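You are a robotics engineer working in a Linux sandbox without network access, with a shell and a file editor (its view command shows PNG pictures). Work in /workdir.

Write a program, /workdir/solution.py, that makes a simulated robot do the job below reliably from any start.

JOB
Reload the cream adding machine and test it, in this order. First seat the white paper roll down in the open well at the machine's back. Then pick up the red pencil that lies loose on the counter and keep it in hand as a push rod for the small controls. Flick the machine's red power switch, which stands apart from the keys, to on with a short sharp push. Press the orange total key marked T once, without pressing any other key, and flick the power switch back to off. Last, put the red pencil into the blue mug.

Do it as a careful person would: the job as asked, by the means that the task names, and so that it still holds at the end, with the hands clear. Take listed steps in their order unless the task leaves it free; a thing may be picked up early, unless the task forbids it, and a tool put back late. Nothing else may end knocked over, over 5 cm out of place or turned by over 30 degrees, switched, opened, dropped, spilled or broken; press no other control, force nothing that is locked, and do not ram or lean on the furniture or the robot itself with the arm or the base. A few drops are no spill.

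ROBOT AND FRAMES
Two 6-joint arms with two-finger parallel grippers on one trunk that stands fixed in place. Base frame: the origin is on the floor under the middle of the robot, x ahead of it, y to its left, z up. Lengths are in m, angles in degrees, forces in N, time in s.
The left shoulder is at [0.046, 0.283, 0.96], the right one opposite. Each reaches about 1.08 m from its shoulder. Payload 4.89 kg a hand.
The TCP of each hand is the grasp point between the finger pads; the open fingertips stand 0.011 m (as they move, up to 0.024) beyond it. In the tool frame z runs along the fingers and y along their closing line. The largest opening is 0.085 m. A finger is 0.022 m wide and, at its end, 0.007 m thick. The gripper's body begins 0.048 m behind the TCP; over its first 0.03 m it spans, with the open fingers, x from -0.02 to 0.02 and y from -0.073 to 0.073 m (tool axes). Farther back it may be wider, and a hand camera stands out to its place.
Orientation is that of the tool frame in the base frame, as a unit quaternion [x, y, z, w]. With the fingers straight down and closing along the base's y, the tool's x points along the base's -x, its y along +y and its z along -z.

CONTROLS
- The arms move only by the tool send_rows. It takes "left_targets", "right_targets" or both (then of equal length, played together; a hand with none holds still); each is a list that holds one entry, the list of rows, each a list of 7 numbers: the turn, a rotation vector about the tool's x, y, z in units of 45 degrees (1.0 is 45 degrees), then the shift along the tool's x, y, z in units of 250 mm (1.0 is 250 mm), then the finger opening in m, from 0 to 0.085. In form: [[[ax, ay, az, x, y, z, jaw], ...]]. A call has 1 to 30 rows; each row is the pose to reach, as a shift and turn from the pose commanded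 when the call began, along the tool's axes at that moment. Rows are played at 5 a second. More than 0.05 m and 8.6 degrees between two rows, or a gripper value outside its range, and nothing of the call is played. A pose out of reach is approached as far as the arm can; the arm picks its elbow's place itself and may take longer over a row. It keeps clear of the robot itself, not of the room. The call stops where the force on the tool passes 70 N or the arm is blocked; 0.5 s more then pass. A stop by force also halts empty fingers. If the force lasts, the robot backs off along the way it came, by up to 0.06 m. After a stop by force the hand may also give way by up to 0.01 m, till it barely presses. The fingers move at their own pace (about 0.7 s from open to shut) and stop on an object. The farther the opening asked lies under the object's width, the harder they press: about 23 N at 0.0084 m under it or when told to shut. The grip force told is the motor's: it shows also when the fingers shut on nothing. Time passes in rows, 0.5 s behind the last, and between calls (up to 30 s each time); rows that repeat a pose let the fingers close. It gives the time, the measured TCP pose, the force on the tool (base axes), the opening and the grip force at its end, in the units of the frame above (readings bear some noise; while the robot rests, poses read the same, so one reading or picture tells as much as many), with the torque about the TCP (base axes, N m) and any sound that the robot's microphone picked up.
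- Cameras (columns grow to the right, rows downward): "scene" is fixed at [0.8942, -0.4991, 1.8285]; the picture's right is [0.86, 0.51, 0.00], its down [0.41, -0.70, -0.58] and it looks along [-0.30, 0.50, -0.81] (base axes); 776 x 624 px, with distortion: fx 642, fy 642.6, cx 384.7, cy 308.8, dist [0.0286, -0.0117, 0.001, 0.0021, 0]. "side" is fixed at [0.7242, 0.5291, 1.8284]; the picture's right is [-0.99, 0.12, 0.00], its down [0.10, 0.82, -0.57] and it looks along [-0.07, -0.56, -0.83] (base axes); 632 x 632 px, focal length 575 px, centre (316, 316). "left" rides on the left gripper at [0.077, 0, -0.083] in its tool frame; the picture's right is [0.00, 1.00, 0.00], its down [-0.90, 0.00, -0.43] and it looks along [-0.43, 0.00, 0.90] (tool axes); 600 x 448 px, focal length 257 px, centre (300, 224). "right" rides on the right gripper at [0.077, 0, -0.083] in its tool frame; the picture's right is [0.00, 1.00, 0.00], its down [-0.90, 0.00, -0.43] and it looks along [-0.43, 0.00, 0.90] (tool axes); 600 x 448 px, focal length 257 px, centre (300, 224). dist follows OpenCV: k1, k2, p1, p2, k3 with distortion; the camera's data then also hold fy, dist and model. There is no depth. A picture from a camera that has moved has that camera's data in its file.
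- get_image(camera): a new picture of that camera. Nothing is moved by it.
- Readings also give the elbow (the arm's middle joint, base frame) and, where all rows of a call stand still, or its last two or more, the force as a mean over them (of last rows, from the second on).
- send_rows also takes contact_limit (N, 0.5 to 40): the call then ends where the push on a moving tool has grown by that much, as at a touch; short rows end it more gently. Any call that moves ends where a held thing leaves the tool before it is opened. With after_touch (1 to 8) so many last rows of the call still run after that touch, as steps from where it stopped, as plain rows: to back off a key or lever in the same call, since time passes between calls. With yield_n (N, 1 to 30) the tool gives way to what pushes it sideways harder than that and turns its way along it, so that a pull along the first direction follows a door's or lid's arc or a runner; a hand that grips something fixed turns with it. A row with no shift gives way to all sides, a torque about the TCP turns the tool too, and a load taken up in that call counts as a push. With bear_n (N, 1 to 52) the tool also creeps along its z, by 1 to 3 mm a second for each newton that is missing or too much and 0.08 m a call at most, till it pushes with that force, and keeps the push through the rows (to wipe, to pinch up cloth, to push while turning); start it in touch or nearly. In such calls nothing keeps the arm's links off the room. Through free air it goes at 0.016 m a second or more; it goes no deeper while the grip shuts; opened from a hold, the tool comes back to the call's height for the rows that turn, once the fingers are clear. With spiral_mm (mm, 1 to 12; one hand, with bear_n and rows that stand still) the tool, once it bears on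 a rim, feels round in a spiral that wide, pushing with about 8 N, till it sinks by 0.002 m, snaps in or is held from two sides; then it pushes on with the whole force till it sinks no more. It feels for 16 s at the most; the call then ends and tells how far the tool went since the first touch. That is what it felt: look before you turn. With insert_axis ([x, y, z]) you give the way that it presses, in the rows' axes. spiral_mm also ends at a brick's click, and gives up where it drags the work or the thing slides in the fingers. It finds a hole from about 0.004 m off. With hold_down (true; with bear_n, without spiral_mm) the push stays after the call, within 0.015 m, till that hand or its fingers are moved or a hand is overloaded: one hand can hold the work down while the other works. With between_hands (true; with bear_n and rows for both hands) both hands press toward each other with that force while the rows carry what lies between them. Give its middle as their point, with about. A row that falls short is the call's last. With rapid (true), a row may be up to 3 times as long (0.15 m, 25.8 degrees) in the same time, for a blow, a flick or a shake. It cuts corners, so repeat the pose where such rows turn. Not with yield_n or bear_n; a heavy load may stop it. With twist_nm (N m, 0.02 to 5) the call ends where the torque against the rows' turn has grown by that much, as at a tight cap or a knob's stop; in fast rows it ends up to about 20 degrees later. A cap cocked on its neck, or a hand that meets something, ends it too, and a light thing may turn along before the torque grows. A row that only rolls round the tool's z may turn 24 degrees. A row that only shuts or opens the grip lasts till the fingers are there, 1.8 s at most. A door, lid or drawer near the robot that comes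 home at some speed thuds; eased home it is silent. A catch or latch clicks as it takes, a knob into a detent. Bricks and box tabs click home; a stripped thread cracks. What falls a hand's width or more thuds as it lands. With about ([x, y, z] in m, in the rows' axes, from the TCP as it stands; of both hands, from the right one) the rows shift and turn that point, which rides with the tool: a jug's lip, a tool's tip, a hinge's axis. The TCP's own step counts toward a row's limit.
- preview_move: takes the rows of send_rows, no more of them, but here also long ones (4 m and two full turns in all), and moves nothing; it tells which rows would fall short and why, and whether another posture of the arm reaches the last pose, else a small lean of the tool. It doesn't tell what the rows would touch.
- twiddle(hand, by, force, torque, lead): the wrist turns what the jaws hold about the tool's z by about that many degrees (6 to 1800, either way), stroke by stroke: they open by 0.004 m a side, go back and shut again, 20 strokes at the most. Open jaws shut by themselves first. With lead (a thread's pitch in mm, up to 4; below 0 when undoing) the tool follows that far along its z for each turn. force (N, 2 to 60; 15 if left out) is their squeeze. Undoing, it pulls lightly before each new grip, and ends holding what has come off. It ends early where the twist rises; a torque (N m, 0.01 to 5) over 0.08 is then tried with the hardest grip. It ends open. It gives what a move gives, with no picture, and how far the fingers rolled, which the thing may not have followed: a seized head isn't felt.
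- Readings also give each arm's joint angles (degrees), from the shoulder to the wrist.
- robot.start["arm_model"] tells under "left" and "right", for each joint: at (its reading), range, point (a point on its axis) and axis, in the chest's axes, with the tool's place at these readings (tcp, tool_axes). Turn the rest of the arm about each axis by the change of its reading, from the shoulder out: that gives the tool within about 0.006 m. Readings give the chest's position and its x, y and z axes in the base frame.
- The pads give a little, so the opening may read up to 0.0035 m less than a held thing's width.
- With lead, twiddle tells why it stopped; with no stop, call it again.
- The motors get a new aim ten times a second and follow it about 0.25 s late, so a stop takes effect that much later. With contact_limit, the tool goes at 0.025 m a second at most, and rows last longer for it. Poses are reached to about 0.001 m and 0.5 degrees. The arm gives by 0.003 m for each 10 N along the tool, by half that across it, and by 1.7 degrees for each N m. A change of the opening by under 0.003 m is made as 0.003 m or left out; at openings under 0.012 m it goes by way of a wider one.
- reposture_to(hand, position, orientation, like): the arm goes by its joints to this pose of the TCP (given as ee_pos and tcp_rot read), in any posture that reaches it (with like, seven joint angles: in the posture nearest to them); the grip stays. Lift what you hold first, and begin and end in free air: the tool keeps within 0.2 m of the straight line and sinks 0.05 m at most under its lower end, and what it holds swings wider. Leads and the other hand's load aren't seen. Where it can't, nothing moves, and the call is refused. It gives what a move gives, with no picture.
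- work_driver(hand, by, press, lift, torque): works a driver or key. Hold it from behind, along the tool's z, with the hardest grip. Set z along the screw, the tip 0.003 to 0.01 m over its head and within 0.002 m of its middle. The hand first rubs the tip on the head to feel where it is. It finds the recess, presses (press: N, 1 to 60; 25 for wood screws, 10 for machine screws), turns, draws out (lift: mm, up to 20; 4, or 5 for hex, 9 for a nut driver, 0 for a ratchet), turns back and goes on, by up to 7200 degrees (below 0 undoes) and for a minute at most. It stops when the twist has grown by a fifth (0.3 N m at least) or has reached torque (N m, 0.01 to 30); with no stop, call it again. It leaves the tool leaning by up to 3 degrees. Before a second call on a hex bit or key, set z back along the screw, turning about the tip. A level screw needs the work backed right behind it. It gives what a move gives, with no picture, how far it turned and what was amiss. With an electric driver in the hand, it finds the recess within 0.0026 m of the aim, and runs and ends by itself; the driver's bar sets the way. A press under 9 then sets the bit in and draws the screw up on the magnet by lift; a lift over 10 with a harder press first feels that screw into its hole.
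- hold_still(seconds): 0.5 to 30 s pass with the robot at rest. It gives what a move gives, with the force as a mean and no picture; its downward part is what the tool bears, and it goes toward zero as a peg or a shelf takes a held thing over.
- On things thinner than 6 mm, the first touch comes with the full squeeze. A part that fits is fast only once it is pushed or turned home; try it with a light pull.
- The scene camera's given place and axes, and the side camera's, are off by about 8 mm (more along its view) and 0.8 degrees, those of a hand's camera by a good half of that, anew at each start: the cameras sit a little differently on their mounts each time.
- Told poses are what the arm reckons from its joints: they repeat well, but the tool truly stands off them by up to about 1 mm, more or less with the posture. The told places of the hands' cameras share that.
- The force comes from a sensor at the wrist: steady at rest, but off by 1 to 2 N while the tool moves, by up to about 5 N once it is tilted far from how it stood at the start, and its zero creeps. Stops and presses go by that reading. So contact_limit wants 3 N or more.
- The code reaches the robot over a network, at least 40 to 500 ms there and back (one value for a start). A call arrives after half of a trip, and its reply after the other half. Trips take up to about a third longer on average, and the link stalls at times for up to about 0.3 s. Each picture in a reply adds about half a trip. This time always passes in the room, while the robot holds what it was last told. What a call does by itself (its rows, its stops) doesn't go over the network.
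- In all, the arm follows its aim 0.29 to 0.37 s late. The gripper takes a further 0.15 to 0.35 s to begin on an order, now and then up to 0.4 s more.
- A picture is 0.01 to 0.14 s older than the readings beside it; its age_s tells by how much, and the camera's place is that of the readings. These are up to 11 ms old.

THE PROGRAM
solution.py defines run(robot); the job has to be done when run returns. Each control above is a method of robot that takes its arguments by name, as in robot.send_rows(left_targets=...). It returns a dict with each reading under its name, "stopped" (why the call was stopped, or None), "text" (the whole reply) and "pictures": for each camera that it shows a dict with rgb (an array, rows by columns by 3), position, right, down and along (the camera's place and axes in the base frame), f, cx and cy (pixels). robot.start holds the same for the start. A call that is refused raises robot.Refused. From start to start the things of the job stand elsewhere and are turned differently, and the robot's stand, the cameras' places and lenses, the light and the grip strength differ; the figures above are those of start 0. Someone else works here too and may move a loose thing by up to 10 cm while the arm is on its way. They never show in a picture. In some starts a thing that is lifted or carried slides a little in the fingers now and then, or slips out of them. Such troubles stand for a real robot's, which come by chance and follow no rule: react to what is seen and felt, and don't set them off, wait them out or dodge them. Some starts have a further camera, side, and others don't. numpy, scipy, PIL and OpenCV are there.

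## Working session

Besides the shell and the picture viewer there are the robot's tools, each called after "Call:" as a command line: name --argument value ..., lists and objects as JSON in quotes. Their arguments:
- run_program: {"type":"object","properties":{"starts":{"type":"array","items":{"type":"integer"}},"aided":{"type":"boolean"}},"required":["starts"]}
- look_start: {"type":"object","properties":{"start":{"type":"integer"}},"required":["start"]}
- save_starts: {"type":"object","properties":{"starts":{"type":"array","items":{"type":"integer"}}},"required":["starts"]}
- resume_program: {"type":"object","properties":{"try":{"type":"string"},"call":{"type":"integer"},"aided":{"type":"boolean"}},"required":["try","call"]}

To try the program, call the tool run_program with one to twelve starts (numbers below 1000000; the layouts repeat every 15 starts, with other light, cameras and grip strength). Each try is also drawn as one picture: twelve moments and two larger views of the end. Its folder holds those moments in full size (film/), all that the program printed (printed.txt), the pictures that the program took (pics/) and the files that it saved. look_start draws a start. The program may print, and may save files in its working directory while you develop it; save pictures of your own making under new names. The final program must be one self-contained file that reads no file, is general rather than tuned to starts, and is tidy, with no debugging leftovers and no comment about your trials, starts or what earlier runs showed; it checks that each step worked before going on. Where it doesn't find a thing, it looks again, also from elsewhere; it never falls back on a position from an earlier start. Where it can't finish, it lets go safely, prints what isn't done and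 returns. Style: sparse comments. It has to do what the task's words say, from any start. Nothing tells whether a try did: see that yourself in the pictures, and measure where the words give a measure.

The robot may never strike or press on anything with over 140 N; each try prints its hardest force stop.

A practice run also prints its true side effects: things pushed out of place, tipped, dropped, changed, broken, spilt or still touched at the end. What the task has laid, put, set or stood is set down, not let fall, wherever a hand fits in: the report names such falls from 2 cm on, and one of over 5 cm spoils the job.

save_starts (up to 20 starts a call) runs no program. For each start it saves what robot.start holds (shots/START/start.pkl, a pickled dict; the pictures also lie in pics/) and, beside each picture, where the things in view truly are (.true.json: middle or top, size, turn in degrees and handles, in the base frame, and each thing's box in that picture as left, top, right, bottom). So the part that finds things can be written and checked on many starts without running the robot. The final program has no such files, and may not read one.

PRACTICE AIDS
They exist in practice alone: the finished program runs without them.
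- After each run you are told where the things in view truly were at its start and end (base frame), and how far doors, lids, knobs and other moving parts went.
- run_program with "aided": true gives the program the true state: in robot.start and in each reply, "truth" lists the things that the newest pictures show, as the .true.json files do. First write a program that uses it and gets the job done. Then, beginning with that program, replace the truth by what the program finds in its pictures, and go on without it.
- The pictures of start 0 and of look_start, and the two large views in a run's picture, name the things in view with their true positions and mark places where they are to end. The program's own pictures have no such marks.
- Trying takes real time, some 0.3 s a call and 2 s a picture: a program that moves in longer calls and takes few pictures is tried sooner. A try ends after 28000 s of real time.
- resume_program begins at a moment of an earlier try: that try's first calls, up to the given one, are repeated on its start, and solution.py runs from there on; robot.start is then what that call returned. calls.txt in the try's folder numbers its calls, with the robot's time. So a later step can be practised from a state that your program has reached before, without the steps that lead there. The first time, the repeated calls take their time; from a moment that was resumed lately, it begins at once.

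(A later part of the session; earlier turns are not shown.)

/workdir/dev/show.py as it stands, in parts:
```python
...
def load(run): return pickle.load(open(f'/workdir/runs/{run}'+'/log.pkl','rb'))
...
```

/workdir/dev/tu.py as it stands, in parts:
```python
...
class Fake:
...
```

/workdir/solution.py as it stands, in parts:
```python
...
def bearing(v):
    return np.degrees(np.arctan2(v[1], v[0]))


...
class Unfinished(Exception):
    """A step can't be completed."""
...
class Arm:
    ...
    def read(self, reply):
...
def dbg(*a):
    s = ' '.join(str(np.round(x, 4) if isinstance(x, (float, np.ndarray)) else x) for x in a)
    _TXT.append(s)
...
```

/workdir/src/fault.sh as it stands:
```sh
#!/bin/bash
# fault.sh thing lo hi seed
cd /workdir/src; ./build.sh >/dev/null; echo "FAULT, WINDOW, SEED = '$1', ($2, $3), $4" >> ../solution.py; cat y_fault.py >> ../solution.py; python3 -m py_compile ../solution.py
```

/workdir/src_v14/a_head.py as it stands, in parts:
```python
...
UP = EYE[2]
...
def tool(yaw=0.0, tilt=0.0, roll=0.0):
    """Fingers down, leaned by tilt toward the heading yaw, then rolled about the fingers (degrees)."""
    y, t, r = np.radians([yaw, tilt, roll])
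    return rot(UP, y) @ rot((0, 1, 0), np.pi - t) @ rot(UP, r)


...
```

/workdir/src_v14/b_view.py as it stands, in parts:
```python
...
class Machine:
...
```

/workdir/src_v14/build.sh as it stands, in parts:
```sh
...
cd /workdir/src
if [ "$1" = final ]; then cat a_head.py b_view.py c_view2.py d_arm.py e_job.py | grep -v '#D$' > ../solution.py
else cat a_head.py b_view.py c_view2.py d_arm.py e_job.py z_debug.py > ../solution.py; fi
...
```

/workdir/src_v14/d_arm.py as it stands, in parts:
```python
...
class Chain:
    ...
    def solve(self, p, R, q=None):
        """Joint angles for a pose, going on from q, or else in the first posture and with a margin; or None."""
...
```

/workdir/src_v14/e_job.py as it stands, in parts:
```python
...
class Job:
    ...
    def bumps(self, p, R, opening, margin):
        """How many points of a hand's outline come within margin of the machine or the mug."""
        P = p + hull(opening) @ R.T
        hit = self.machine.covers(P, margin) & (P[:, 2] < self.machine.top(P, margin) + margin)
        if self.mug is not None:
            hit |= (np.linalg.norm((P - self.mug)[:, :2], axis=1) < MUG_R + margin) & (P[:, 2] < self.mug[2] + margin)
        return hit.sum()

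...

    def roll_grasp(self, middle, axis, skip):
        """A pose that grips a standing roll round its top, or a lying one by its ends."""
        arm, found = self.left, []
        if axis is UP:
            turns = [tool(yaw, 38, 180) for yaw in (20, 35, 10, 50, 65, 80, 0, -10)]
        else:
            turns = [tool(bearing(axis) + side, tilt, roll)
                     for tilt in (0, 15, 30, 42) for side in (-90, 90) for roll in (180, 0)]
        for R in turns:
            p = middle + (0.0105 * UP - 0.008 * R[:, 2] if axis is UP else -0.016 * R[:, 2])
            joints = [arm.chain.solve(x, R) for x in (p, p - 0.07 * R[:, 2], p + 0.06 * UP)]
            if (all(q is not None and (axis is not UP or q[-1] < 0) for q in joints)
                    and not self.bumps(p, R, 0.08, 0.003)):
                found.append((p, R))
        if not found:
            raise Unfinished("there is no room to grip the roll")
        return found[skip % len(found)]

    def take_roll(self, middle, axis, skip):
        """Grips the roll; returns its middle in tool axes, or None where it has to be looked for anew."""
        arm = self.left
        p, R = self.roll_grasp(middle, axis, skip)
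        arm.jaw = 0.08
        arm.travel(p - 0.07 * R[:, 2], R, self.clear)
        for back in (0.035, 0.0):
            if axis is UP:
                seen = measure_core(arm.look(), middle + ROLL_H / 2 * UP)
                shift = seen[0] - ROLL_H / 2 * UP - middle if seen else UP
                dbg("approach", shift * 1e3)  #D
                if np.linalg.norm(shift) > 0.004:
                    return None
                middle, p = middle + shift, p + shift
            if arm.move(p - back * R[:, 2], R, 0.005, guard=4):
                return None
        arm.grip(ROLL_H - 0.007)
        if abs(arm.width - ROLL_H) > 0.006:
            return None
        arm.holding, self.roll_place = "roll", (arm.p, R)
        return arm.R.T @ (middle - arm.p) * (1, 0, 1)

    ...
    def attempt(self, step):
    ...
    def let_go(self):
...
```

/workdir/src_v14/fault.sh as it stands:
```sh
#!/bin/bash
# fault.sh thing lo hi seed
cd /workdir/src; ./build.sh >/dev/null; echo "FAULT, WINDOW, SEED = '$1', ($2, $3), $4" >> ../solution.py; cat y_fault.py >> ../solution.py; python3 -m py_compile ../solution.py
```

```bash
cd /workdir; cat src/d_arm.py; cat src/y_fault.py; cat dev/tr.py; cat src/z_debug.py
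```

```text
# ---------------------------------------------------------------- moving

class Unfinished(Exception):
    """A step can't be completed."""


class Blocked(Unfinished):
    """A move is out of reach or was stopped."""


class Lost(Exception):
    """The held thing has left the fingers."""


class Chain:
    """An arm's kinematics."""

    def __init__(self, model, chest, axes):
        A = np.array(axes, float).T
        self.used = [i for i, (low, high) in enumerate(model["range"]) if high > low]
        self.q0 = np.radians(model["at"])[self.used]
        self.low, self.high = np.radians(np.array(model["range"])[self.used].T)
        self.margin = np.radians([3, 3, 12, 3, 3, 3])
        self.points = np.array(model["point"])[self.used] @ A.T + chest
        self.axes = [unit(A @ model["axis"][i]) for i in self.used]
        self.p0 = A @ model["tcp"] + chest
        self.R0 = Rot.from_matrix(A @ np.array(model["tool_axes"]).T).as_matrix()

    def forward(self, q):
        R, t, points, axes = EYE, np.zeros(3), [], []
        for c, a, turn in zip(self.points, self.axes, q - self.q0):
            points.append(R @ c + t)
            axes.append(R @ a)
            Q = rot(a, turn)
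            R, t = R @ Q, t + R @ (c - Q @ c)
        return R @ self.p0 + t, R @ self.R0, np.array(points), np.array(axes)

    def wrist(self, q):
        """Centres of balls of WRIST_R that enclose the end of the forearm and the wrist's housings."""
        _, _, points, axes = self.forward(q)
        return np.array([points[3] + t * axes[3] for t in (-0.09, -0.045, 0, 0.045)]
                        + [points[4] + t * axes[4] for t in (-0.03, 0.03)]
                        + [points[3] + t * (points[2] - points[3]) for t in (0.15, 0.3)])

    def solve(self, p, R, q=None):
        """Joint angles for a pose, going on from q, or else in the first posture and with a margin; or None."""
        free = q is None
        q = np.array(self.q0 if free else q)
        if free:
            q[-1] += (self.R0.T @ R)[2, 2] * np.arctan2(*(self.R0.T @ R)[1::-1, 0])
        for _ in range(60):
            p1, R1, points, axes = self.forward(q)
            error = np.r_[p - p1, 0.3 * Rot.from_matrix(R @ R1.T).as_rotvec()]
            if np.linalg.norm(error) < 2e-4:
                if free:
                    q[-1] = (q[-1] + np.pi) % (2 * np.pi) - np.pi
                return q if np.all(np.minimum(q - self.low, self.high - q) > free * self.margin) else None
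            J = np.vstack([np.cross(axes, p1 - points).T, 0.3 * axes.T])
            dq = np.linalg.solve(J.T @ J + 1e-4 * np.eye(6), J.T @ error)
            q += dq * min(1.0, 0.4 / np.abs(dq).max())
            q[2] = max(q[2], self.low[2] + 0.05)
        return None


def hull(opening):
    """Points on the outline of a gripper and its camera, in tool axes."""
    h = opening / 2
    slices = [(FINGERTIP - 7.2 * h * h, 0.011, h + 0.008), (0.0, 0.011, h + 0.016), (-0.02, 0.018, h + 0.031),
              (-0.04, 0.02, 0.05 + 0.4 * h), (-0.062, 0.02, 0.062 + 0.3 * h), (-0.1, 0.036, 0.045), (-0.16, 0.036, 0.036)]
    body = [(i * x, j * y, z) for z, x, y in slices for i in (-1, 0, 1) for j in (-1, 0, 1) if i or j]
    return np.array(body + [(x, y, z) for x, z in ((0.068, -0.095), (0.092, -0.083), (0.102, -0.104))
                            for y in (-0.015, 0.015)])


class Arm:
    def __init__(self, robot, name):
        start = robot.start
        self.robot, self.name = robot, name
        self.chain = Chain(start["arm_model"][name], np.array(start["chest position"]), start["chest axes"])
        self.jaw, self.holding, self.clicks = 0.085, None, 0
        self.read(start)
        self.mount = np.zeros(6)
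        self.eye = self.R.T @ (np.array(start["pictures"][name]["position"]) - self.p)
        self.rest = np.array([0.48, 0.42 if name == "left" else -0.42, self.p[2]])

    def read(self, reply):
        n = self.name
        self.p, self.R = np.array(reply[n + "_ee_pos"]), Rot.from_quat(reply[n + "_tcp_rot"]).as_matrix()
        self.q = np.radians(reply[n + "_joint angles"])[self.chain.used]
        self.force, self.width = np.array(reply[n + "_contact_force"]), reply[n + "_gripper_width"]
        self.clicks += sum(line.count("click") for line in reply["text"].splitlines() if line.startswith("heard"))
        if self.holding and self.width < self.jaw + 0.002:
            lost, self.holding = self.holding, None
            raise Lost(lost)
        return reply

    def look(self):
        return View(self.robot.get_image(camera=self.name)["pictures"][self.name], self.mount)

    def send(self, steps, **options):
        """Plays (shift in base axes, turn in tool axes) steps, all from the present pose."""
        rows = [[*map(float, np.r_[np.divide(turn, np.pi / 4), self.R.T @ shift / 0.25]), self.jaw]
                for shift, turn in steps]
        return self.read(self.robot.send_rows(**{self.name + "_targets": [rows]}, **options))

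    def nudge(self, shifts, **options):
        return self.send([(np.array(s, float), np.zeros(3)) for s in shifts], **options)

    def follow(self, poses, **options):
        return self.send([(p - self.p, Rot.from_matrix(self.R.T @ R).as_rotvec()) for p, R in poses], **options)["stopped"]

    def near(self, p, R, distance, angle):
        return np.linalg.norm(self.p - p) < distance and angle_between(self.R, R) < angle

    def grip(self, jaw):
        self.jaw, self.holding = jaw, None
        self.nudge([(0, 0, 0)] * 5)

    def reaches(self, p, R):
        return self.chain.solve(p, R) is not None

    def route(self, p, R, step):
        """Poses that lead to (p, R) within the joints' ranges, in a straight line where that works; or None."""
        goal = self.chain.solve(p, R)
        if goal is None:
            return None
        turn = Rot.from_matrix(self.R.T @ R).as_rotvec()

        def straight(s):
            return self.p + s * (p - self.p), self.R @ Rot.from_rotvec(s * turn).as_matrix()

        def by_joints(s):
            return self.chain.forward(self.q + s * (goal - self.q))[:2]

        def mixed(s):
            return straight(s)[0], by_joints(s)[1]

        for way in (straight, mixed, by_joints):
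            fine = [way(s) for s in np.linspace(0, 1, 21)]
            pace = max(max(np.linalg.norm(b[0] - a[0]) / step, angle_between(a[1], b[1]) / 7.0)
                       for a, b in zip(fine, fine[1:]))
            n = max(1, int(np.ceil(20 * pace)))
            path, q = [way(i / n) for i in range(1, n)] + [(p, R)], self.q
            for pose in path:
                q = self.chain.solve(*pose, q) if q is not None else None
            sag = min(p[2], self.p[2]) - min(pose[0][2] for pose in path)
            if q is not None and np.abs(q - goal).max() < 0.1 and sag < 0.02:
                return path
        return None

    def move(self, p, R=None, step=0.04, guard=None):
        """Goes to a pose. With guard (N) it may end at a touch, and tells whether it did."""
        p, R = np.array(p, float), self.R if R is None else R
        path = self.route(p, R, step)
        if path is None:
            raise Blocked(f"the {self.name} hand can't reach {p.round(2)}")
        options = {"contact_limit": guard} if guard else {}
        path += path[-1:] * (len(path) > 1 and step > 0.015)
        for i in range(0, len(path), 22):
            stopped = self.follow(path[i:i + 22], **options)
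            if stopped and guard:
                return True
            if stopped:
                raise Blocked(f"the {self.name} hand was stopped: {stopped}")
        if not self.near(p, R, 0.0025, 1):
            dbg("settle", (self.p - p) * 1e3, angle_between(self.R, R))  #D
            self.nudge([(0, 0, 0)] * 2)
        if not self.near(p, R, 0.007, 3) and self.near(p, R, 0.045, 8):
            self.follow([(p, R)] * 3, contact_limit=4)
        if not self.near(p, R, 0.007, 3):
            raise Blocked(f"the {self.name} hand fell short of {p.round(2)}")
        return False

    def above(self, p, R, height):
        """The highest point over p, up to height, that the hand reaches."""
        return next((level(p, z) for z in np.arange(height, p[2] + 0.01, -0.02) if self.reaches(level(p, z), R)), p)

    def travel(self, p, R, height, step=0.04):
        """Goes to a pose by way of a clear height."""
        up, over = self.above(self.p, self.R, height), self.above(p, R, height)
        if up[2] > self.p[2]:
            self.move(up, step=step)
        if over[2] > p[2]:
            self.move(over, R, step)
        self.move(p, R, step)

    def viewpoint(self, target, yaw, slant, distance, roll=0):
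        """A reachable pose that shows target clear of the fingers, looking toward yaw at about that slant."""
        for more in (0, 8, 16, 24, 32):
            for turn in (0, 15, -15, 30, -30):
                R = tool(yaw + turn, slant + more + (17 if roll else -17), roll)
                p = target - distance * tool(yaw + turn, slant + more)[:, 2] - R @ self.eye
                if self.reaches(p, R):
                    return p, R
        raise Blocked(f"the {self.name} hand can't look at {target.round(2)}")

_send = Arm.send
_F = {}
def _faulty(self, steps, **options):
    if 'n' not in _F:
        rng = np.random.default_rng(int(abs(self.robot.start['pictures']['scene']['position'][0]) * 1e6) + SEED)
        _F.update(n=int(rng.integers(*WINDOW)), frac=rng.uniform(0.2, 0.9))
    moving = len(steps) > 1 and np.linalg.norm(steps[-1][0]) > 0.002
    if self.holding == FAULT and moving and _F['n'] >= 0:
        _F['n'] -= 1
        if _F['n'] < 0:
            k = max(1, int(len(steps) * _F['frac']))
            _send(self, steps[:k], **options)
            print('INJECT', self.name, self.p.round(3), self.R[:, 2].round(2))
            jaw, held = self.jaw, self.holding
            self.holding, self.jaw = None, self.width + 0.008
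            _send(self, [(np.zeros(3), np.zeros(3))] * 6)
            self.jaw = jaw
            _send(self, [(np.zeros(3), np.zeros(3))] * 5)
            self.holding = held
            return _send(self, [(np.zeros(3), np.zeros(3))])
    return _send(self, steps, **options)
Arm.send = _faulty
from tu import *
st=pickle.load(open('/workdir/shots/10/start.pkl','rb')); job=Job(Fake(st)); job.machine=Machine([0.792,0.146,0.92,0]); arm=job.left
for middle in ([1.011,0.319,0.9085],[0.95,0.31,0.9085],[1.03,0.30,0.9085]):
  middle=np.array(middle)
  for tilt in (38,46):
    out=[]
    for yaw in (20,35,10,50,0,-10,-20):
        R=tool(yaw,tilt,180); p=middle+0.0105*UP-0.008*R[:,2]
        j=[arm.chain.solve(x,R) for x in (p,p-0.07*R[:,2],p+0.06*UP)]
        out.append(f"{yaw}:"+''.join('x' if q is None else ('+' if q[-1]>0 else '-') for q in j)+f" b{job.bumps(p,R,0.08,0.003)}/{job.bumps(p,R,0.07,0.003)}")
    print(middle,tilt,out)


import pickle, traceback, time
np.set_printoptions(precision=4, suppress=True, linewidth=220)
_LOG, _TXT, _T = [], [], {}
def dbg(*a):
    s = ' '.join(str(np.round(x, 4) if isinstance(x, (float, np.ndarray)) else x) for x in a)
    _TXT.append(s)
class _Spy:
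    def __init__(self, robot):
        self._r = robot; self.start = robot.start; self.Refused = robot.Refused; self.n = 0; self.s = {k: v for k, v in robot.start.items() if k not in ('pictures', 'arm_model')}
    def __getattr__(self, name):
        f = getattr(self._r, name)
        def g(**kw):
            t0 = time.time(); r = f(**kw); _T[name] = _T.get(name, 0) + time.time() - t0; self.n += 1; self.s.update({k: v for k, v in r.items() if k not in ('pictures', 'arm_model')})
            extra = [l[:160] for l in r.get('text','').split('\n') if l.startswith(('heard', 'left hand', 'right hand'))]
            if r.get('stopped') or extra: _TXT.append(f"  [{self.n} t={r.get('t')}] {str(r.get('stopped'))[:110]} {extra}")
            if name == 'get_image':
                _TXT.append(f"  [{self.n}] pic {len(_LOG)} {kw['camera']}")
                _LOG.append(dict(cam=kw['camera'], pic=r['pictures'][kw['camera']], s=dict(self.s)))
            return r
        return g
_run = run
def run(robot):
    try:
        _run(_Spy(robot))
    except Exception:
        print(traceback.format_exc()[-900:])
    finally:
        dbg('time', {k: round(v) for k, v in _T.items()}, 'cpu', round(time.process_time()))
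        pickle.dump(_LOG, open('log.pkl', 'wb')); open('dbg.txt', 'w').write('\n'.join(_TXT) + '\n')
```

```bash
cd /workdir/dev; cat tu.py | head -20; cat > tr.py <<'E'
from tu import *
st=pickle.load(open('/workdir/shots/10/start.pkl','rb')); job=Job(Fake(st)); job.machine=Machine([0.792,0.146,0.92,0]); arm=job.left
for middle in ([1.011,0.319,0.9085],[1.011,0.30,0.9085],[1.011,0.288,0.9085],[0.95,0.31,0.9085],[0.95,0.29,0.9085],[0.88,0.30,0.9085],[1.06,0.30,0.9085]):
  middle=np.array(middle)
  for hi in (0.0105,0.018):
    out=[]
    for yaw in (20,35,10,50,65,80,0,-10,-30,-50,-70):
        R=tool(yaw,38,180); p=middle+hi*UP-0.008*R[:,2]
        j=[arm.chain.solve(x,R) for x in (p,p-0.07*R[:,2],p+0.06*UP)]
        out.append(f"{yaw}:"+''.join('x' if q is None else ('+' if q[-1]>0 else '-') for q in j)+f"{job.bumps(p,R,0.08,0.003)}/{job.bumps(p,R,0.07,0.0)}")
    print(middle,hi,' '.join(out))
E
python3 tr.py; grep -n "class Machine" -A32 ../src/b_view.py
```

```text
import sys,re,glob,pickle,numpy as np
sys.path.insert(0,'/workdir'); import solution as S
from solution import *
num=lambda s: np.array([float(x) for x in re.findall(r'-?\d+\.?\d*(?:e-?\d+)?',s)])
class Fake:
    def __init__(s,st): s.start=st
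def cases(run):
    n=int(run.split('start')[1]); st=pickle.load(open(f'/workdir/shots/{n%15}/start.pkl','rb'))
    L=pickle.load(open(run+'/log.pkl','rb')); job=Job(Fake(st)); pics=[]; fixed=[]; k=0
    for line in open(run+'/dbg.txt'):
        if line.startswith('cal'):
            v=num(line); job.machine=Machine(v[:4]); job.left.mount=v[4:10]/1e3; job.right.mount=v[10:16]/1e3
        m=re.match(r'  \[\d+\] pic (\d+) (\w+)',line)
        if m:
            i=int(m[1]); c=m[2]
            if c in('left','right'): pics.append(View(L[i]['pic'],getattr(job,c).mount))
            else: fixed=(fixed+[View(L[i]['pic'])])[-2:]
        if line.startswith('spot mug'):
            pics=[]; v=num(line); job.mug=v[1:4] if len(v)>3 else None
        if line.startswith('offset'): pics=[]
[1.011  0.319  0.9085] 0.0105 20:---1/0 35:---1/0 10:xxx1/0 50:---1/0 65:xxx0/0 80:xxx0/0 0:xxx2/0 -10:+++1/0 -30:+++0/0 -50:+++0/0 -70:++x0/0
[1.011  0.319  0.9085] 0.018 20:---0/0 35:---0/0 10:xxx0/0 50:---0/0 65:xxx0/0 80:xxx0/0 0:xxx0/0 -10:+++1/0 -30:+++0/0 -50:+++0/0 -70:++x0/0
[1.011  0.3    0.9085] 0.0105 20:---5/2 35:---4/1 10:---6/2 50:---2/0 65:xxx0/0 80:xxx0/0 0:xxx7/3 -10:+++7/4 -30:+++5/1 -50:+++0/0 -70:++x0/0
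[1.011  0.3    0.9085] 0.018 20:---3/1 35:---2/1 10:---4/1 50:---1/0 65:xxx0/0 80:xxx0/0 0:xxx4/1 -10:+++5/2 -30:+++4/0 -50:+++0/0 -70:++x0/0
[1.011  0.288  0.9085] 0.0105 20:---6/5 35:---6/3 10:---6/5 50:---4/2 65:xxx0/0 80:xxx2/1 0:xxx7/6 -10:+++7/7 -30:+++8/7 -50:+++5/1 -70:++x0/0
[1.011  0.288  0.9085] 0.018 20:---4/4 35:---4/2 10:---4/4 50:---2/1 65:xxx0/0 80:xxx0/0 0:xxx4/4 -10:+++5/5 -30:+++6/5 -50:+++5/1 -70:++x0/0
[0.95   0.31   0.9085] 0.0105 20:---5/3 35:---3/2 10:---6/3 50:---2/1 65:---1/0 80:-xx0/0 0:xxx5/2 -10:+++5/1 -30:+++0/0 -50:+++0/0 -70:+++0/0
[0.95   0.31   0.9085] 0.018 20:---4/1 35:---2/1 10:---5/1 50:---0/0 65:---0/0 80:-xx0/0 0:xxx5/1 -10:+++4/0 -30:+++0/0 -50:+++0/0 -70:+++0/0
[0.95   0.29   0.9085] 0.0105 20:---9/8 35:---7/5 10:---9/9 50:---6/3 65:---3/1 80:xxx2/1 0:xxx8/8 -10:+++8/7 -30:+++6/6 -50:+++4/2 -70:+++0/0
[0.95   0.29   0.9085] 0.018 20:---8/6 35:---5/3 10:---8/7 50:---2/1 65:---1/0 80:xxx0/0 0:xxx8/7 -10:+++7/6 -30:+++6/6 -50:+++3/2 -70:+++0/0
[0.88   0.3    0.9085] 0.0105 20:---3/1 35:---5/1 10:---4/0 50:---3/1 65:---3/2 80:---2/1 0:xxx4/0 -10:+++2/0 -30:+++1/0 -50:+++0/0 -70:+++0/0
[0.88   0.3    0.9085] 0.018 20:---2/0 35:---3/1 10:---3/0 50:---3/0 65:---2/1 80:---1/0 0:xxx2/0 -10:+++1/0 -30:+++0/0 -50:+++0/0 -70:+++0/0
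[1.06   0.3    0.9085] 0.0105 20:---0/0 35:--x0/0 10:---1/0 50:xxx0/0 65:xxx0/0 80:xxx0/0 0:xxx2/1 -10:+++4/2 -30:+++4/0 -50:++x0/0 -70:xxx0/0
[1.06   0.3    0.9085] 0.018 20:---0/0 35:--x0/0 10:---0/0 50:xxx0/0 65:xxx0/0 80:xxx0/0 0:xxx1/1 -10:+++2/1 -30:+++2/0 -50:++x0/0 -70:xxx0/0
85:class Machine:
86-    def __init__(self, pose):
87-        self.pose = np.array(pose, float)
88-        self.o, self.A, self.yaw = self.pose[:3], rot(UP, pose[3]), np.degrees(pose[3])
89-        self.counter = self.o[2] + COUNTER_Z
90-
91-    def at(self, p):
92-        return self.o + np.asarray(p, float) @ self.A.T
93-
94-    def local(self, p):
95-        return (p - self.o) @ self.A
96-
97-    def prints(self, idx):
98-        return self.at(np.c_[PRINT_XY[idx], np.zeros(len(idx))])
99-
100-    def covers(self, P, margin=0.0, box=BODY):
101-        X = self.local(P)
102-        return ((X[..., 0] > box[0] - margin) & (X[..., 0] < box[1] + margin)
103-                & (X[..., 1] > box[2] - margin) & (X[..., 1] < box[3] + margin))
104-
105-    def top(self, P, margin=0.0):
106-        """The height of the machine, or else of the counter, at points."""
107-        return self.o[2] + np.max([np.where(self.covers(P, margin, box), z, COUNTER_Z) for box, z in BLOCKS], 0)
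108-
109-
110-def pad_template(res, yaw):
111-    n = int(0.062 / res)
112-    X, Y = np.mgrid[-4 * n:4 * n + 1, -4 * n:4 * n + 1] * res / 4
113-    x = np.cos(yaw) * X + np.sin(yaw) * Y + PAD_MIDDLE[0]
114-    y = -np.sin(yaw) * X + np.cos(yaw) * Y + PAD_MIDDLE[1]
115-    im = np.full(X.shape + (3,), (185, 182, 160), np.float32)
116-    for name, kx, ky in KEYS:
117-        d = np.maximum(abs(x - kx), abs(y - ky))
```

```bash
cd /workdir/src; python3 - <<'E'
s=open('e_job.py').read()
old=s[s.index('    def roll_grasp(self'):s.index('    def take_roll(self')]
new='''    def roll_grasp(self, middle, axis, skip):
        """A pose and opening to grip a standing roll round its top, or a lying one by its ends."""
        arm, found = self.left, []
        if axis is UP:
            turns = [tool(yaw, 38, 180) for yaw in (20, 35, 10, 50, 65, 80, 0, -10)]
        else:
            turns = [tool(bearing(axis) + side, tilt, roll)
                     for tilt in (0, 15, 30, 42) for side in (-90, 90) for roll in (180, 0)]
        for (rise, opening), R in product(((0.0105, 0.08), (0.018, 0.07)), turns):
            p = middle + (rise * UP - 0.008 * R[:, 2] if axis is UP else -0.016 * R[:, 2])
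            joints = [arm.chain.solve(x, R) for x in (p, p - 0.07 * R[:, 2], p + 0.06 * UP)]
            bumps = self.bumps(p, R, opening, 0.003)
            if bumps < 5 and all(q is not None and (axis is not UP or q[-1] < 0) for q in joints):
                found.append((bumps, p, R, opening))
        if not found:
            raise Unfinished("there is no room to grip the roll")
        return sorted(found, key=lambda f: f[0])[skip % len(found)][1:]

'''
s=s.replace(old,new)
s=s.replace('''        p, R = self.roll_grasp(middle, axis, skip)
        arm.jaw = 0.08
''','''        p, R, arm.jaw = self.roll_grasp(middle, axis, skip)
''')
open('e_job.py','w').write(s)
E
./fault.sh roll 0 7 3; cat >> ../solution.py <<'E'
def _run(robot):
    job = Job(robot)
    for name, step in (("survey", job.survey_machine), ("roll", job.seat_roll)):
        dbg("==", name)
        try:
            job.attempt(step)
        except (Unfinished, robot.Refused) as t:
            print("Stopped", t); break
    else:
        print("roll done")
    job.let_go()
E
python3 -m py_compile ../solution.py
```

```text
(no output)
```

Call:
run_program --starts '[10,4,11,14]' --aided true

```text
start 10: the program ran to its end; ended at 210 s after 110 calls; force stops 0; side effects: none; picture: runs/027_start10/film.png
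truly, at the start (base frame, m): paper roll middle [0.75, 0.4, 0.909], turned 0.0 degrees; adding machine roll well top [1.008, 0.17, 0.896], turned -90.0 degrees; pencil middle [0.74, 0.127, 0.883], turned 94.0 degrees; adding machine switch middle [0.87, 0.114, 0.921], slid to 0.0 (shut 0.0, open 0.012); adding machine total key middle [0.792, 0.146, 0.917], slid to -0.0 (shut 0.0, open 0.003); mug middle [0.696, -0.136, 0.927], turned -83.0 degrees
truly, at the end (base frame, m): paper roll middle [1.008, 0.17, 0.924], turned -20.0 degrees; adding machine roll well top [1.008, 0.17, 0.896], turned -90.0 degrees; pencil middle [0.74, 0.127, 0.883], turned 94.0 degrees; adding machine switch middle [0.87, 0.114, 0.921], slid to 0.0 (shut 0.0, open 0.012); adding machine total key middle [0.792, 0.146, 0.917], slid to -0.0 (shut 0.0, open 0.003); mug middle [0.696, -0.136, 0.927], turned -83.0 degrees; luggage tag pouch middle [0.73, -0.36, 0.88], turned -90.0 degrees; recipe card middle [0.715, -0.54, 0.88], turned -90.0 degrees
truly, parts that move: adding machine switch slides from 0 (shut) to 12 (open) mm: 0 at the start, 0 to 0 on the way, 0 at the end; adding machine total key slides from 0 (shut) to 3 (open) mm: -0 at the start, -0 to -0 on the way, -0 at the end; adding machine three key slides from 0 (shut) to 3 (open) mm: -0 at the start, -0 to -0 on the way, -0 at the end; adding machine six key slides from 0 (shut) to 3 (open) mm: -0 at the start, -0 to -0 on the way, -0 at the end; adding machine plus key slides from 0 (shut) to 3 (open) mm: -0 at the start, -0 to -0 on the way, -0 at the end; adding machine minus key slides from 0 (shut) to 3 (open) mm: -0 at the start, -0 to -0 on the way, -0 at the end; adding machine two key slides from 0 (shut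) to 3 (open) mm: -0 at the start, -0 to -0 on the way, -0 at the end; adding machine five key slides from 0 (shut) to 3 (open) mm: -0 at the start, -0 to -0 on the way, -0 at the end
INJECT left [1.007 0.313 0.959] [ 0.6   0.13 -0.79]
The roll slipped out of the fingers; looking for it again.
roll done

start 4: the program ran to its end; ended at 211 s after 118 calls; force stops 0; side effects: none; picture: runs/027_start4/film.png
truly, at the start (base frame, m): paper roll middle [0.75, 0.35, 0.909], turned 0.0 degrees; adding machine roll well top [1.008, 0.12, 0.896], turned -90.0 degrees; pencil middle [0.801, -0.007, 0.883], turned -14.0 degrees; adding machine switch middle [0.87, 0.064, 0.921], slid to 0.0 (shut 0.0, open 0.012); adding machine total key middle [0.792, 0.096, 0.917], slid to -0.0 (shut 0.0, open 0.003); mug middle [0.695, -0.126, 0.927], turned -96.0 degrees; luggage tag pouch middle [0.73, -0.41, 0.88], turned -90.0 degrees
truly, at the end (base frame, m): paper roll middle [1.009, 0.12, 0.924], turned -13.0 degrees; adding machine roll well top [1.008, 0.12, 0.896], turned -90.0 degrees; pencil middle [0.801, -0.007, 0.883], turned -14.0 degrees; adding machine switch middle [0.87, 0.064, 0.921], slid to 0.0 (shut 0.0, open 0.012); adding machine total key middle [0.792, 0.096, 0.917], slid to -0.0 (shut 0.0, open 0.003); mug middle [0.695, -0.126, 0.927], turned -96.0 degrees; luggage tag pouch middle [0.73, -0.41, 0.88], turned -90.0 degrees; recipe card middle [0.715, -0.59, 0.88], turned -90.0 degrees
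truly, parts that move: adding machine switch slides from 0 (shut) to 12 (open) mm: 0 at the start, 0 to 0 on the way, 0 at the end; adding machine total key slides from 0 (shut) to 3 (open) mm: -0 at the start, -0 to -0 on the way, -0 at the end; adding machine six key slides from 0 (shut) to 3 (open) mm: -0 at the start, -0 to -0 on the way, -0 at the end; adding machine five key slides from 0 (shut) to 3 (open) mm: -0 at the start, -0 to -0 on the way, -0 at the end; adding machine three key slides from 0 (shut) to 3 (open) mm: -0 at the start, -0 to -0 on the way, -0 at the end; adding machine nine key slides from 0 (shut) to 3 (open) mm: -0 at the start, -0 to -0 on the way, -0 at the end; adding machine two key slides from 0 (shut) to 3 (open) mm: -0 at the start, -0 to -0 on the way, -0 at the end; adding machine minus key slides from 0 (shut) to 3 (open) mm: -0 at the start, -0 to -0 on the way, -0 at the end
INJECT left [0.941 0.284 0.947] [ 0.6   0.14 -0.79]
Trying again: the left hand fell short of [1.01 0.26 0.95].
roll done

start 11: the program ran to its end; ended at 193 s after 100 calls; force stops 0; side effects: none; picture: runs/027_start11/film.png
truly, at the start (base frame, m): paper roll middle [0.75, 0.35, 0.909], turned 0.0 degrees; adding machine roll well top [1.008, 0.12, 0.896], turned -90.0 degrees; pencil middle [0.826, -0.014, 0.883], turned -7.0 degrees; adding machine switch middle [0.87, 0.064, 0.921], slid to 0.0 (shut 0.0, open 0.012); adding machine total key middle [0.792, 0.096, 0.917], slid to -0.0 (shut 0.0, open 0.003); mug middle [0.698, -0.291, 0.927], turned 91.0 degrees
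truly, at the end (base frame, m): paper roll middle [1.008, 0.12, 0.924], turned -12.0 degrees; adding machine roll well top [1.008, 0.12, 0.896], turned -90.0 degrees; pencil middle [0.826, -0.014, 0.883], turned -7.0 degrees; adding machine switch middle [0.87, 0.064, 0.921], slid to 0.0 (shut 0.0, open 0.012); adding machine total key middle [0.792, 0.096, 0.917], slid to -0.0 (shut 0.0, open 0.003); mug middle [0.698, -0.291, 0.927], turned 91.0 degrees; luggage tag pouch middle [0.73, -0.41, 0.88], turned -90.0 degrees
truly, parts that move: adding machine switch slides from 0 (shut) to 12 (open) mm: 0 at the start, 0 to 0 on the way, 0 at the end; adding machine total key slides from 0 (shut) to 3 (open) mm: -0 at the start, -0 to -0 on the way, -0 at the end; adding machine three key slides from 0 (shut) to 3 (open) mm: -0 at the start, -0 to -0 on the way, -0 at the end; adding machine two key slides from 0 (shut) to 3 (open) mm: -0 at the start, -0 to -0 on the way, -0 at the end; adding machine six key slides from 0 (shut) to 3 (open) mm: -0 at the start, -0 to -0 on the way, -0 at the end; adding machine five key slides from 0 (shut) to 3 (open) mm: -0 at the start, -0 to -0 on the way, -0 at the end; adding machine plus key slides from 0 (shut) to 3 (open) mm: -0 at the start, -0 to -0 on the way, -0 at the end; adding machine zero key slides from 0 (shut) to 3 (open) mm: -0 at the start, -0 to -0 on the way, -0 at the end
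INJECT left [1.004 0.118 0.94 ] [ 0.6   0.12 -0.79]
roll done

start 14: the program ran to its end; ended at 145 s after 78 calls; force stops 0; side effects: none; picture: runs/027_start14/film.png
truly, at the start (base frame, m): paper roll middle [0.738, 0.359, 0.909], turned -9.0 degrees; adding machine roll well top [1.008, 0.12, 0.896], turned -90.0 degrees; pencil middle [0.877, -0.052, 0.883], turned -174.0 degrees; adding machine switch middle [0.87, 0.064, 0.921], slid to 0.0 (shut 0.0, open 0.012); adding machine total key middle [0.792, 0.096, 0.917], slid to -0.0 (shut 0.0, open 0.003); mug middle [0.705, -0.26, 0.927], turned 133.0 degrees
truly, at the end (base frame, m): paper roll middle [1.011, 0.164, 0.924], turned -14.0 degrees; adding machine roll well top [1.008, 0.12, 0.896], turned -90.0 degrees; pencil middle [0.877, -0.052, 0.883], turned -174.0 degrees; adding machine switch middle [0.87, 0.064, 0.921], slid to 0.0 (shut 0.0, open 0.012); adding machine total key middle [0.792, 0.096, 0.917], slid to -0.0 (shut 0.0, open 0.003); mug middle [0.705, -0.26, 0.927], turned 133.0 degrees; luggage tag pouch middle [0.73, -0.41, 0.88], turned -90.0 degrees
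truly, parts that move: adding machine switch slides from 0 (shut) to 12 (open) mm: 0 at the start, 0 to 0 on the way, 0 at the end; adding machine total key slides from 0 (shut) to 3 (open) mm: -0 at the start, -0 to -0 on the way, -0 at the end; adding machine three key slides from 0 (shut) to 3 (open) mm: -0 at the start, -0 to -0 on the way, -0 at the end; adding machine two key slides from 0 (shut) to 3 (open) mm: -0 at the start, -0 to -0 on the way, -0 at the end; adding machine six key slides from 0 (shut) to 3 (open) mm: -0 at the start, -0 to -0 on the way, -0 at the end; adding machine five key slides from 0 (shut) to 3 (open) mm: -0 at the start, -0 to -0 on the way, -0 at the end; adding machine zero key slides from 0 (shut) to 3 (open) mm: -0 at the start, -0 to -0 on the way, -0 at the end; adding machine plus key slides from 0 (shut) to 3 (open) mm: -0 at the start, -0 to -0 on the way, -0 at the end
INJECT left [1.006 0.165 0.985] [ 0.61  0.13 -0.79]
The roll slipped out of the fingers; looking for it again.
roll done
```

```bash
cd /workdir; ls shots/14/pics; python3 -c "
import json
d=json.load(open('shots/14/pics/000_scene.true.json'))
for t in (d if isinstance(d,list) else d.get('things',d)): print(t)
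" | cut -c1-400 | head -12; ls runs/027_start14 runs/027_start14/film
```

```text
000_left.json
000_left.png
000_left.true.json
000_right.json
000_right.png
000_right.true.json
000_scene.json
000_scene.png
000_scene.true.json
000_side.json
000_side.png
000_side.true.json
{'name': 'paper roll', 'centre': [0.738, 0.359, 0.909], 'size': [0.06, 0.058, 0.057], 'yaw': -9.0, 'tilt': 0, 'foot_top_z': [0.881, 0.938], 'box': [334, 511, 386, 583]}
{'name': 'adding machine roll well', 'top': [1.008, 0.12, 0.896], 'size': [0.15, 0.068], 'yaw': -90.0}
{'name': 'pencil', 'centre': [0.877, -0.052, 0.883], 'size': [0.175, 0.008, 0.007], 'yaw': -174.0, 'tilt': 0, 'foot_top_z': [0.88, 0.887], 'box': [234, 338, 332, 350]}
{'name': 'adding machine switch', 'centre': [0.87, 0.064, 0.921], 'handles': [[0.87, 0.064, 0.922]], 'moves': 'slides', 'axis': [0.0, -1.0, 0.0], 'now': 0.0, 'shut_open': [0.0, 0.012], 'box': [272, 368, 284, 378]}
{'name': 'adding machine total key', 'centre': [0.792, 0.096, 0.917], 'handles': [[0.792, 0.096, 0.92]], 'moves': 'slides', 'axis': [0.0, 0.0, -1.0], 'now': -0.0, 'shut_open': [0.0, 0.003], 'box': [320, 382, 333, 393]}
{'name': 'mug', 'centre': [0.705, -0.26, 0.927], 'size': [0.116, 0.078, 0.095], 'yaw': 133.0, 'tilt': 0, 'foot_top_z': [0.88, 0.975], 'handles': [[0.668, -0.221, 0.935]], 'box': [352, 226, 400, 285]}
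runs/027_start14:
calls.txt
dbg.txt
film
film.png
log.pkl
pics
printed.txt
solution.py

runs/027_start14/film:
00_0s.png
01_10s.png
02_23s.png
03_40s.png
04_54s.png
05_67s.png
06_77s.png
07_88s.png
08_105s.png
09_120s.png
10_138s.png
11_145s.png
```

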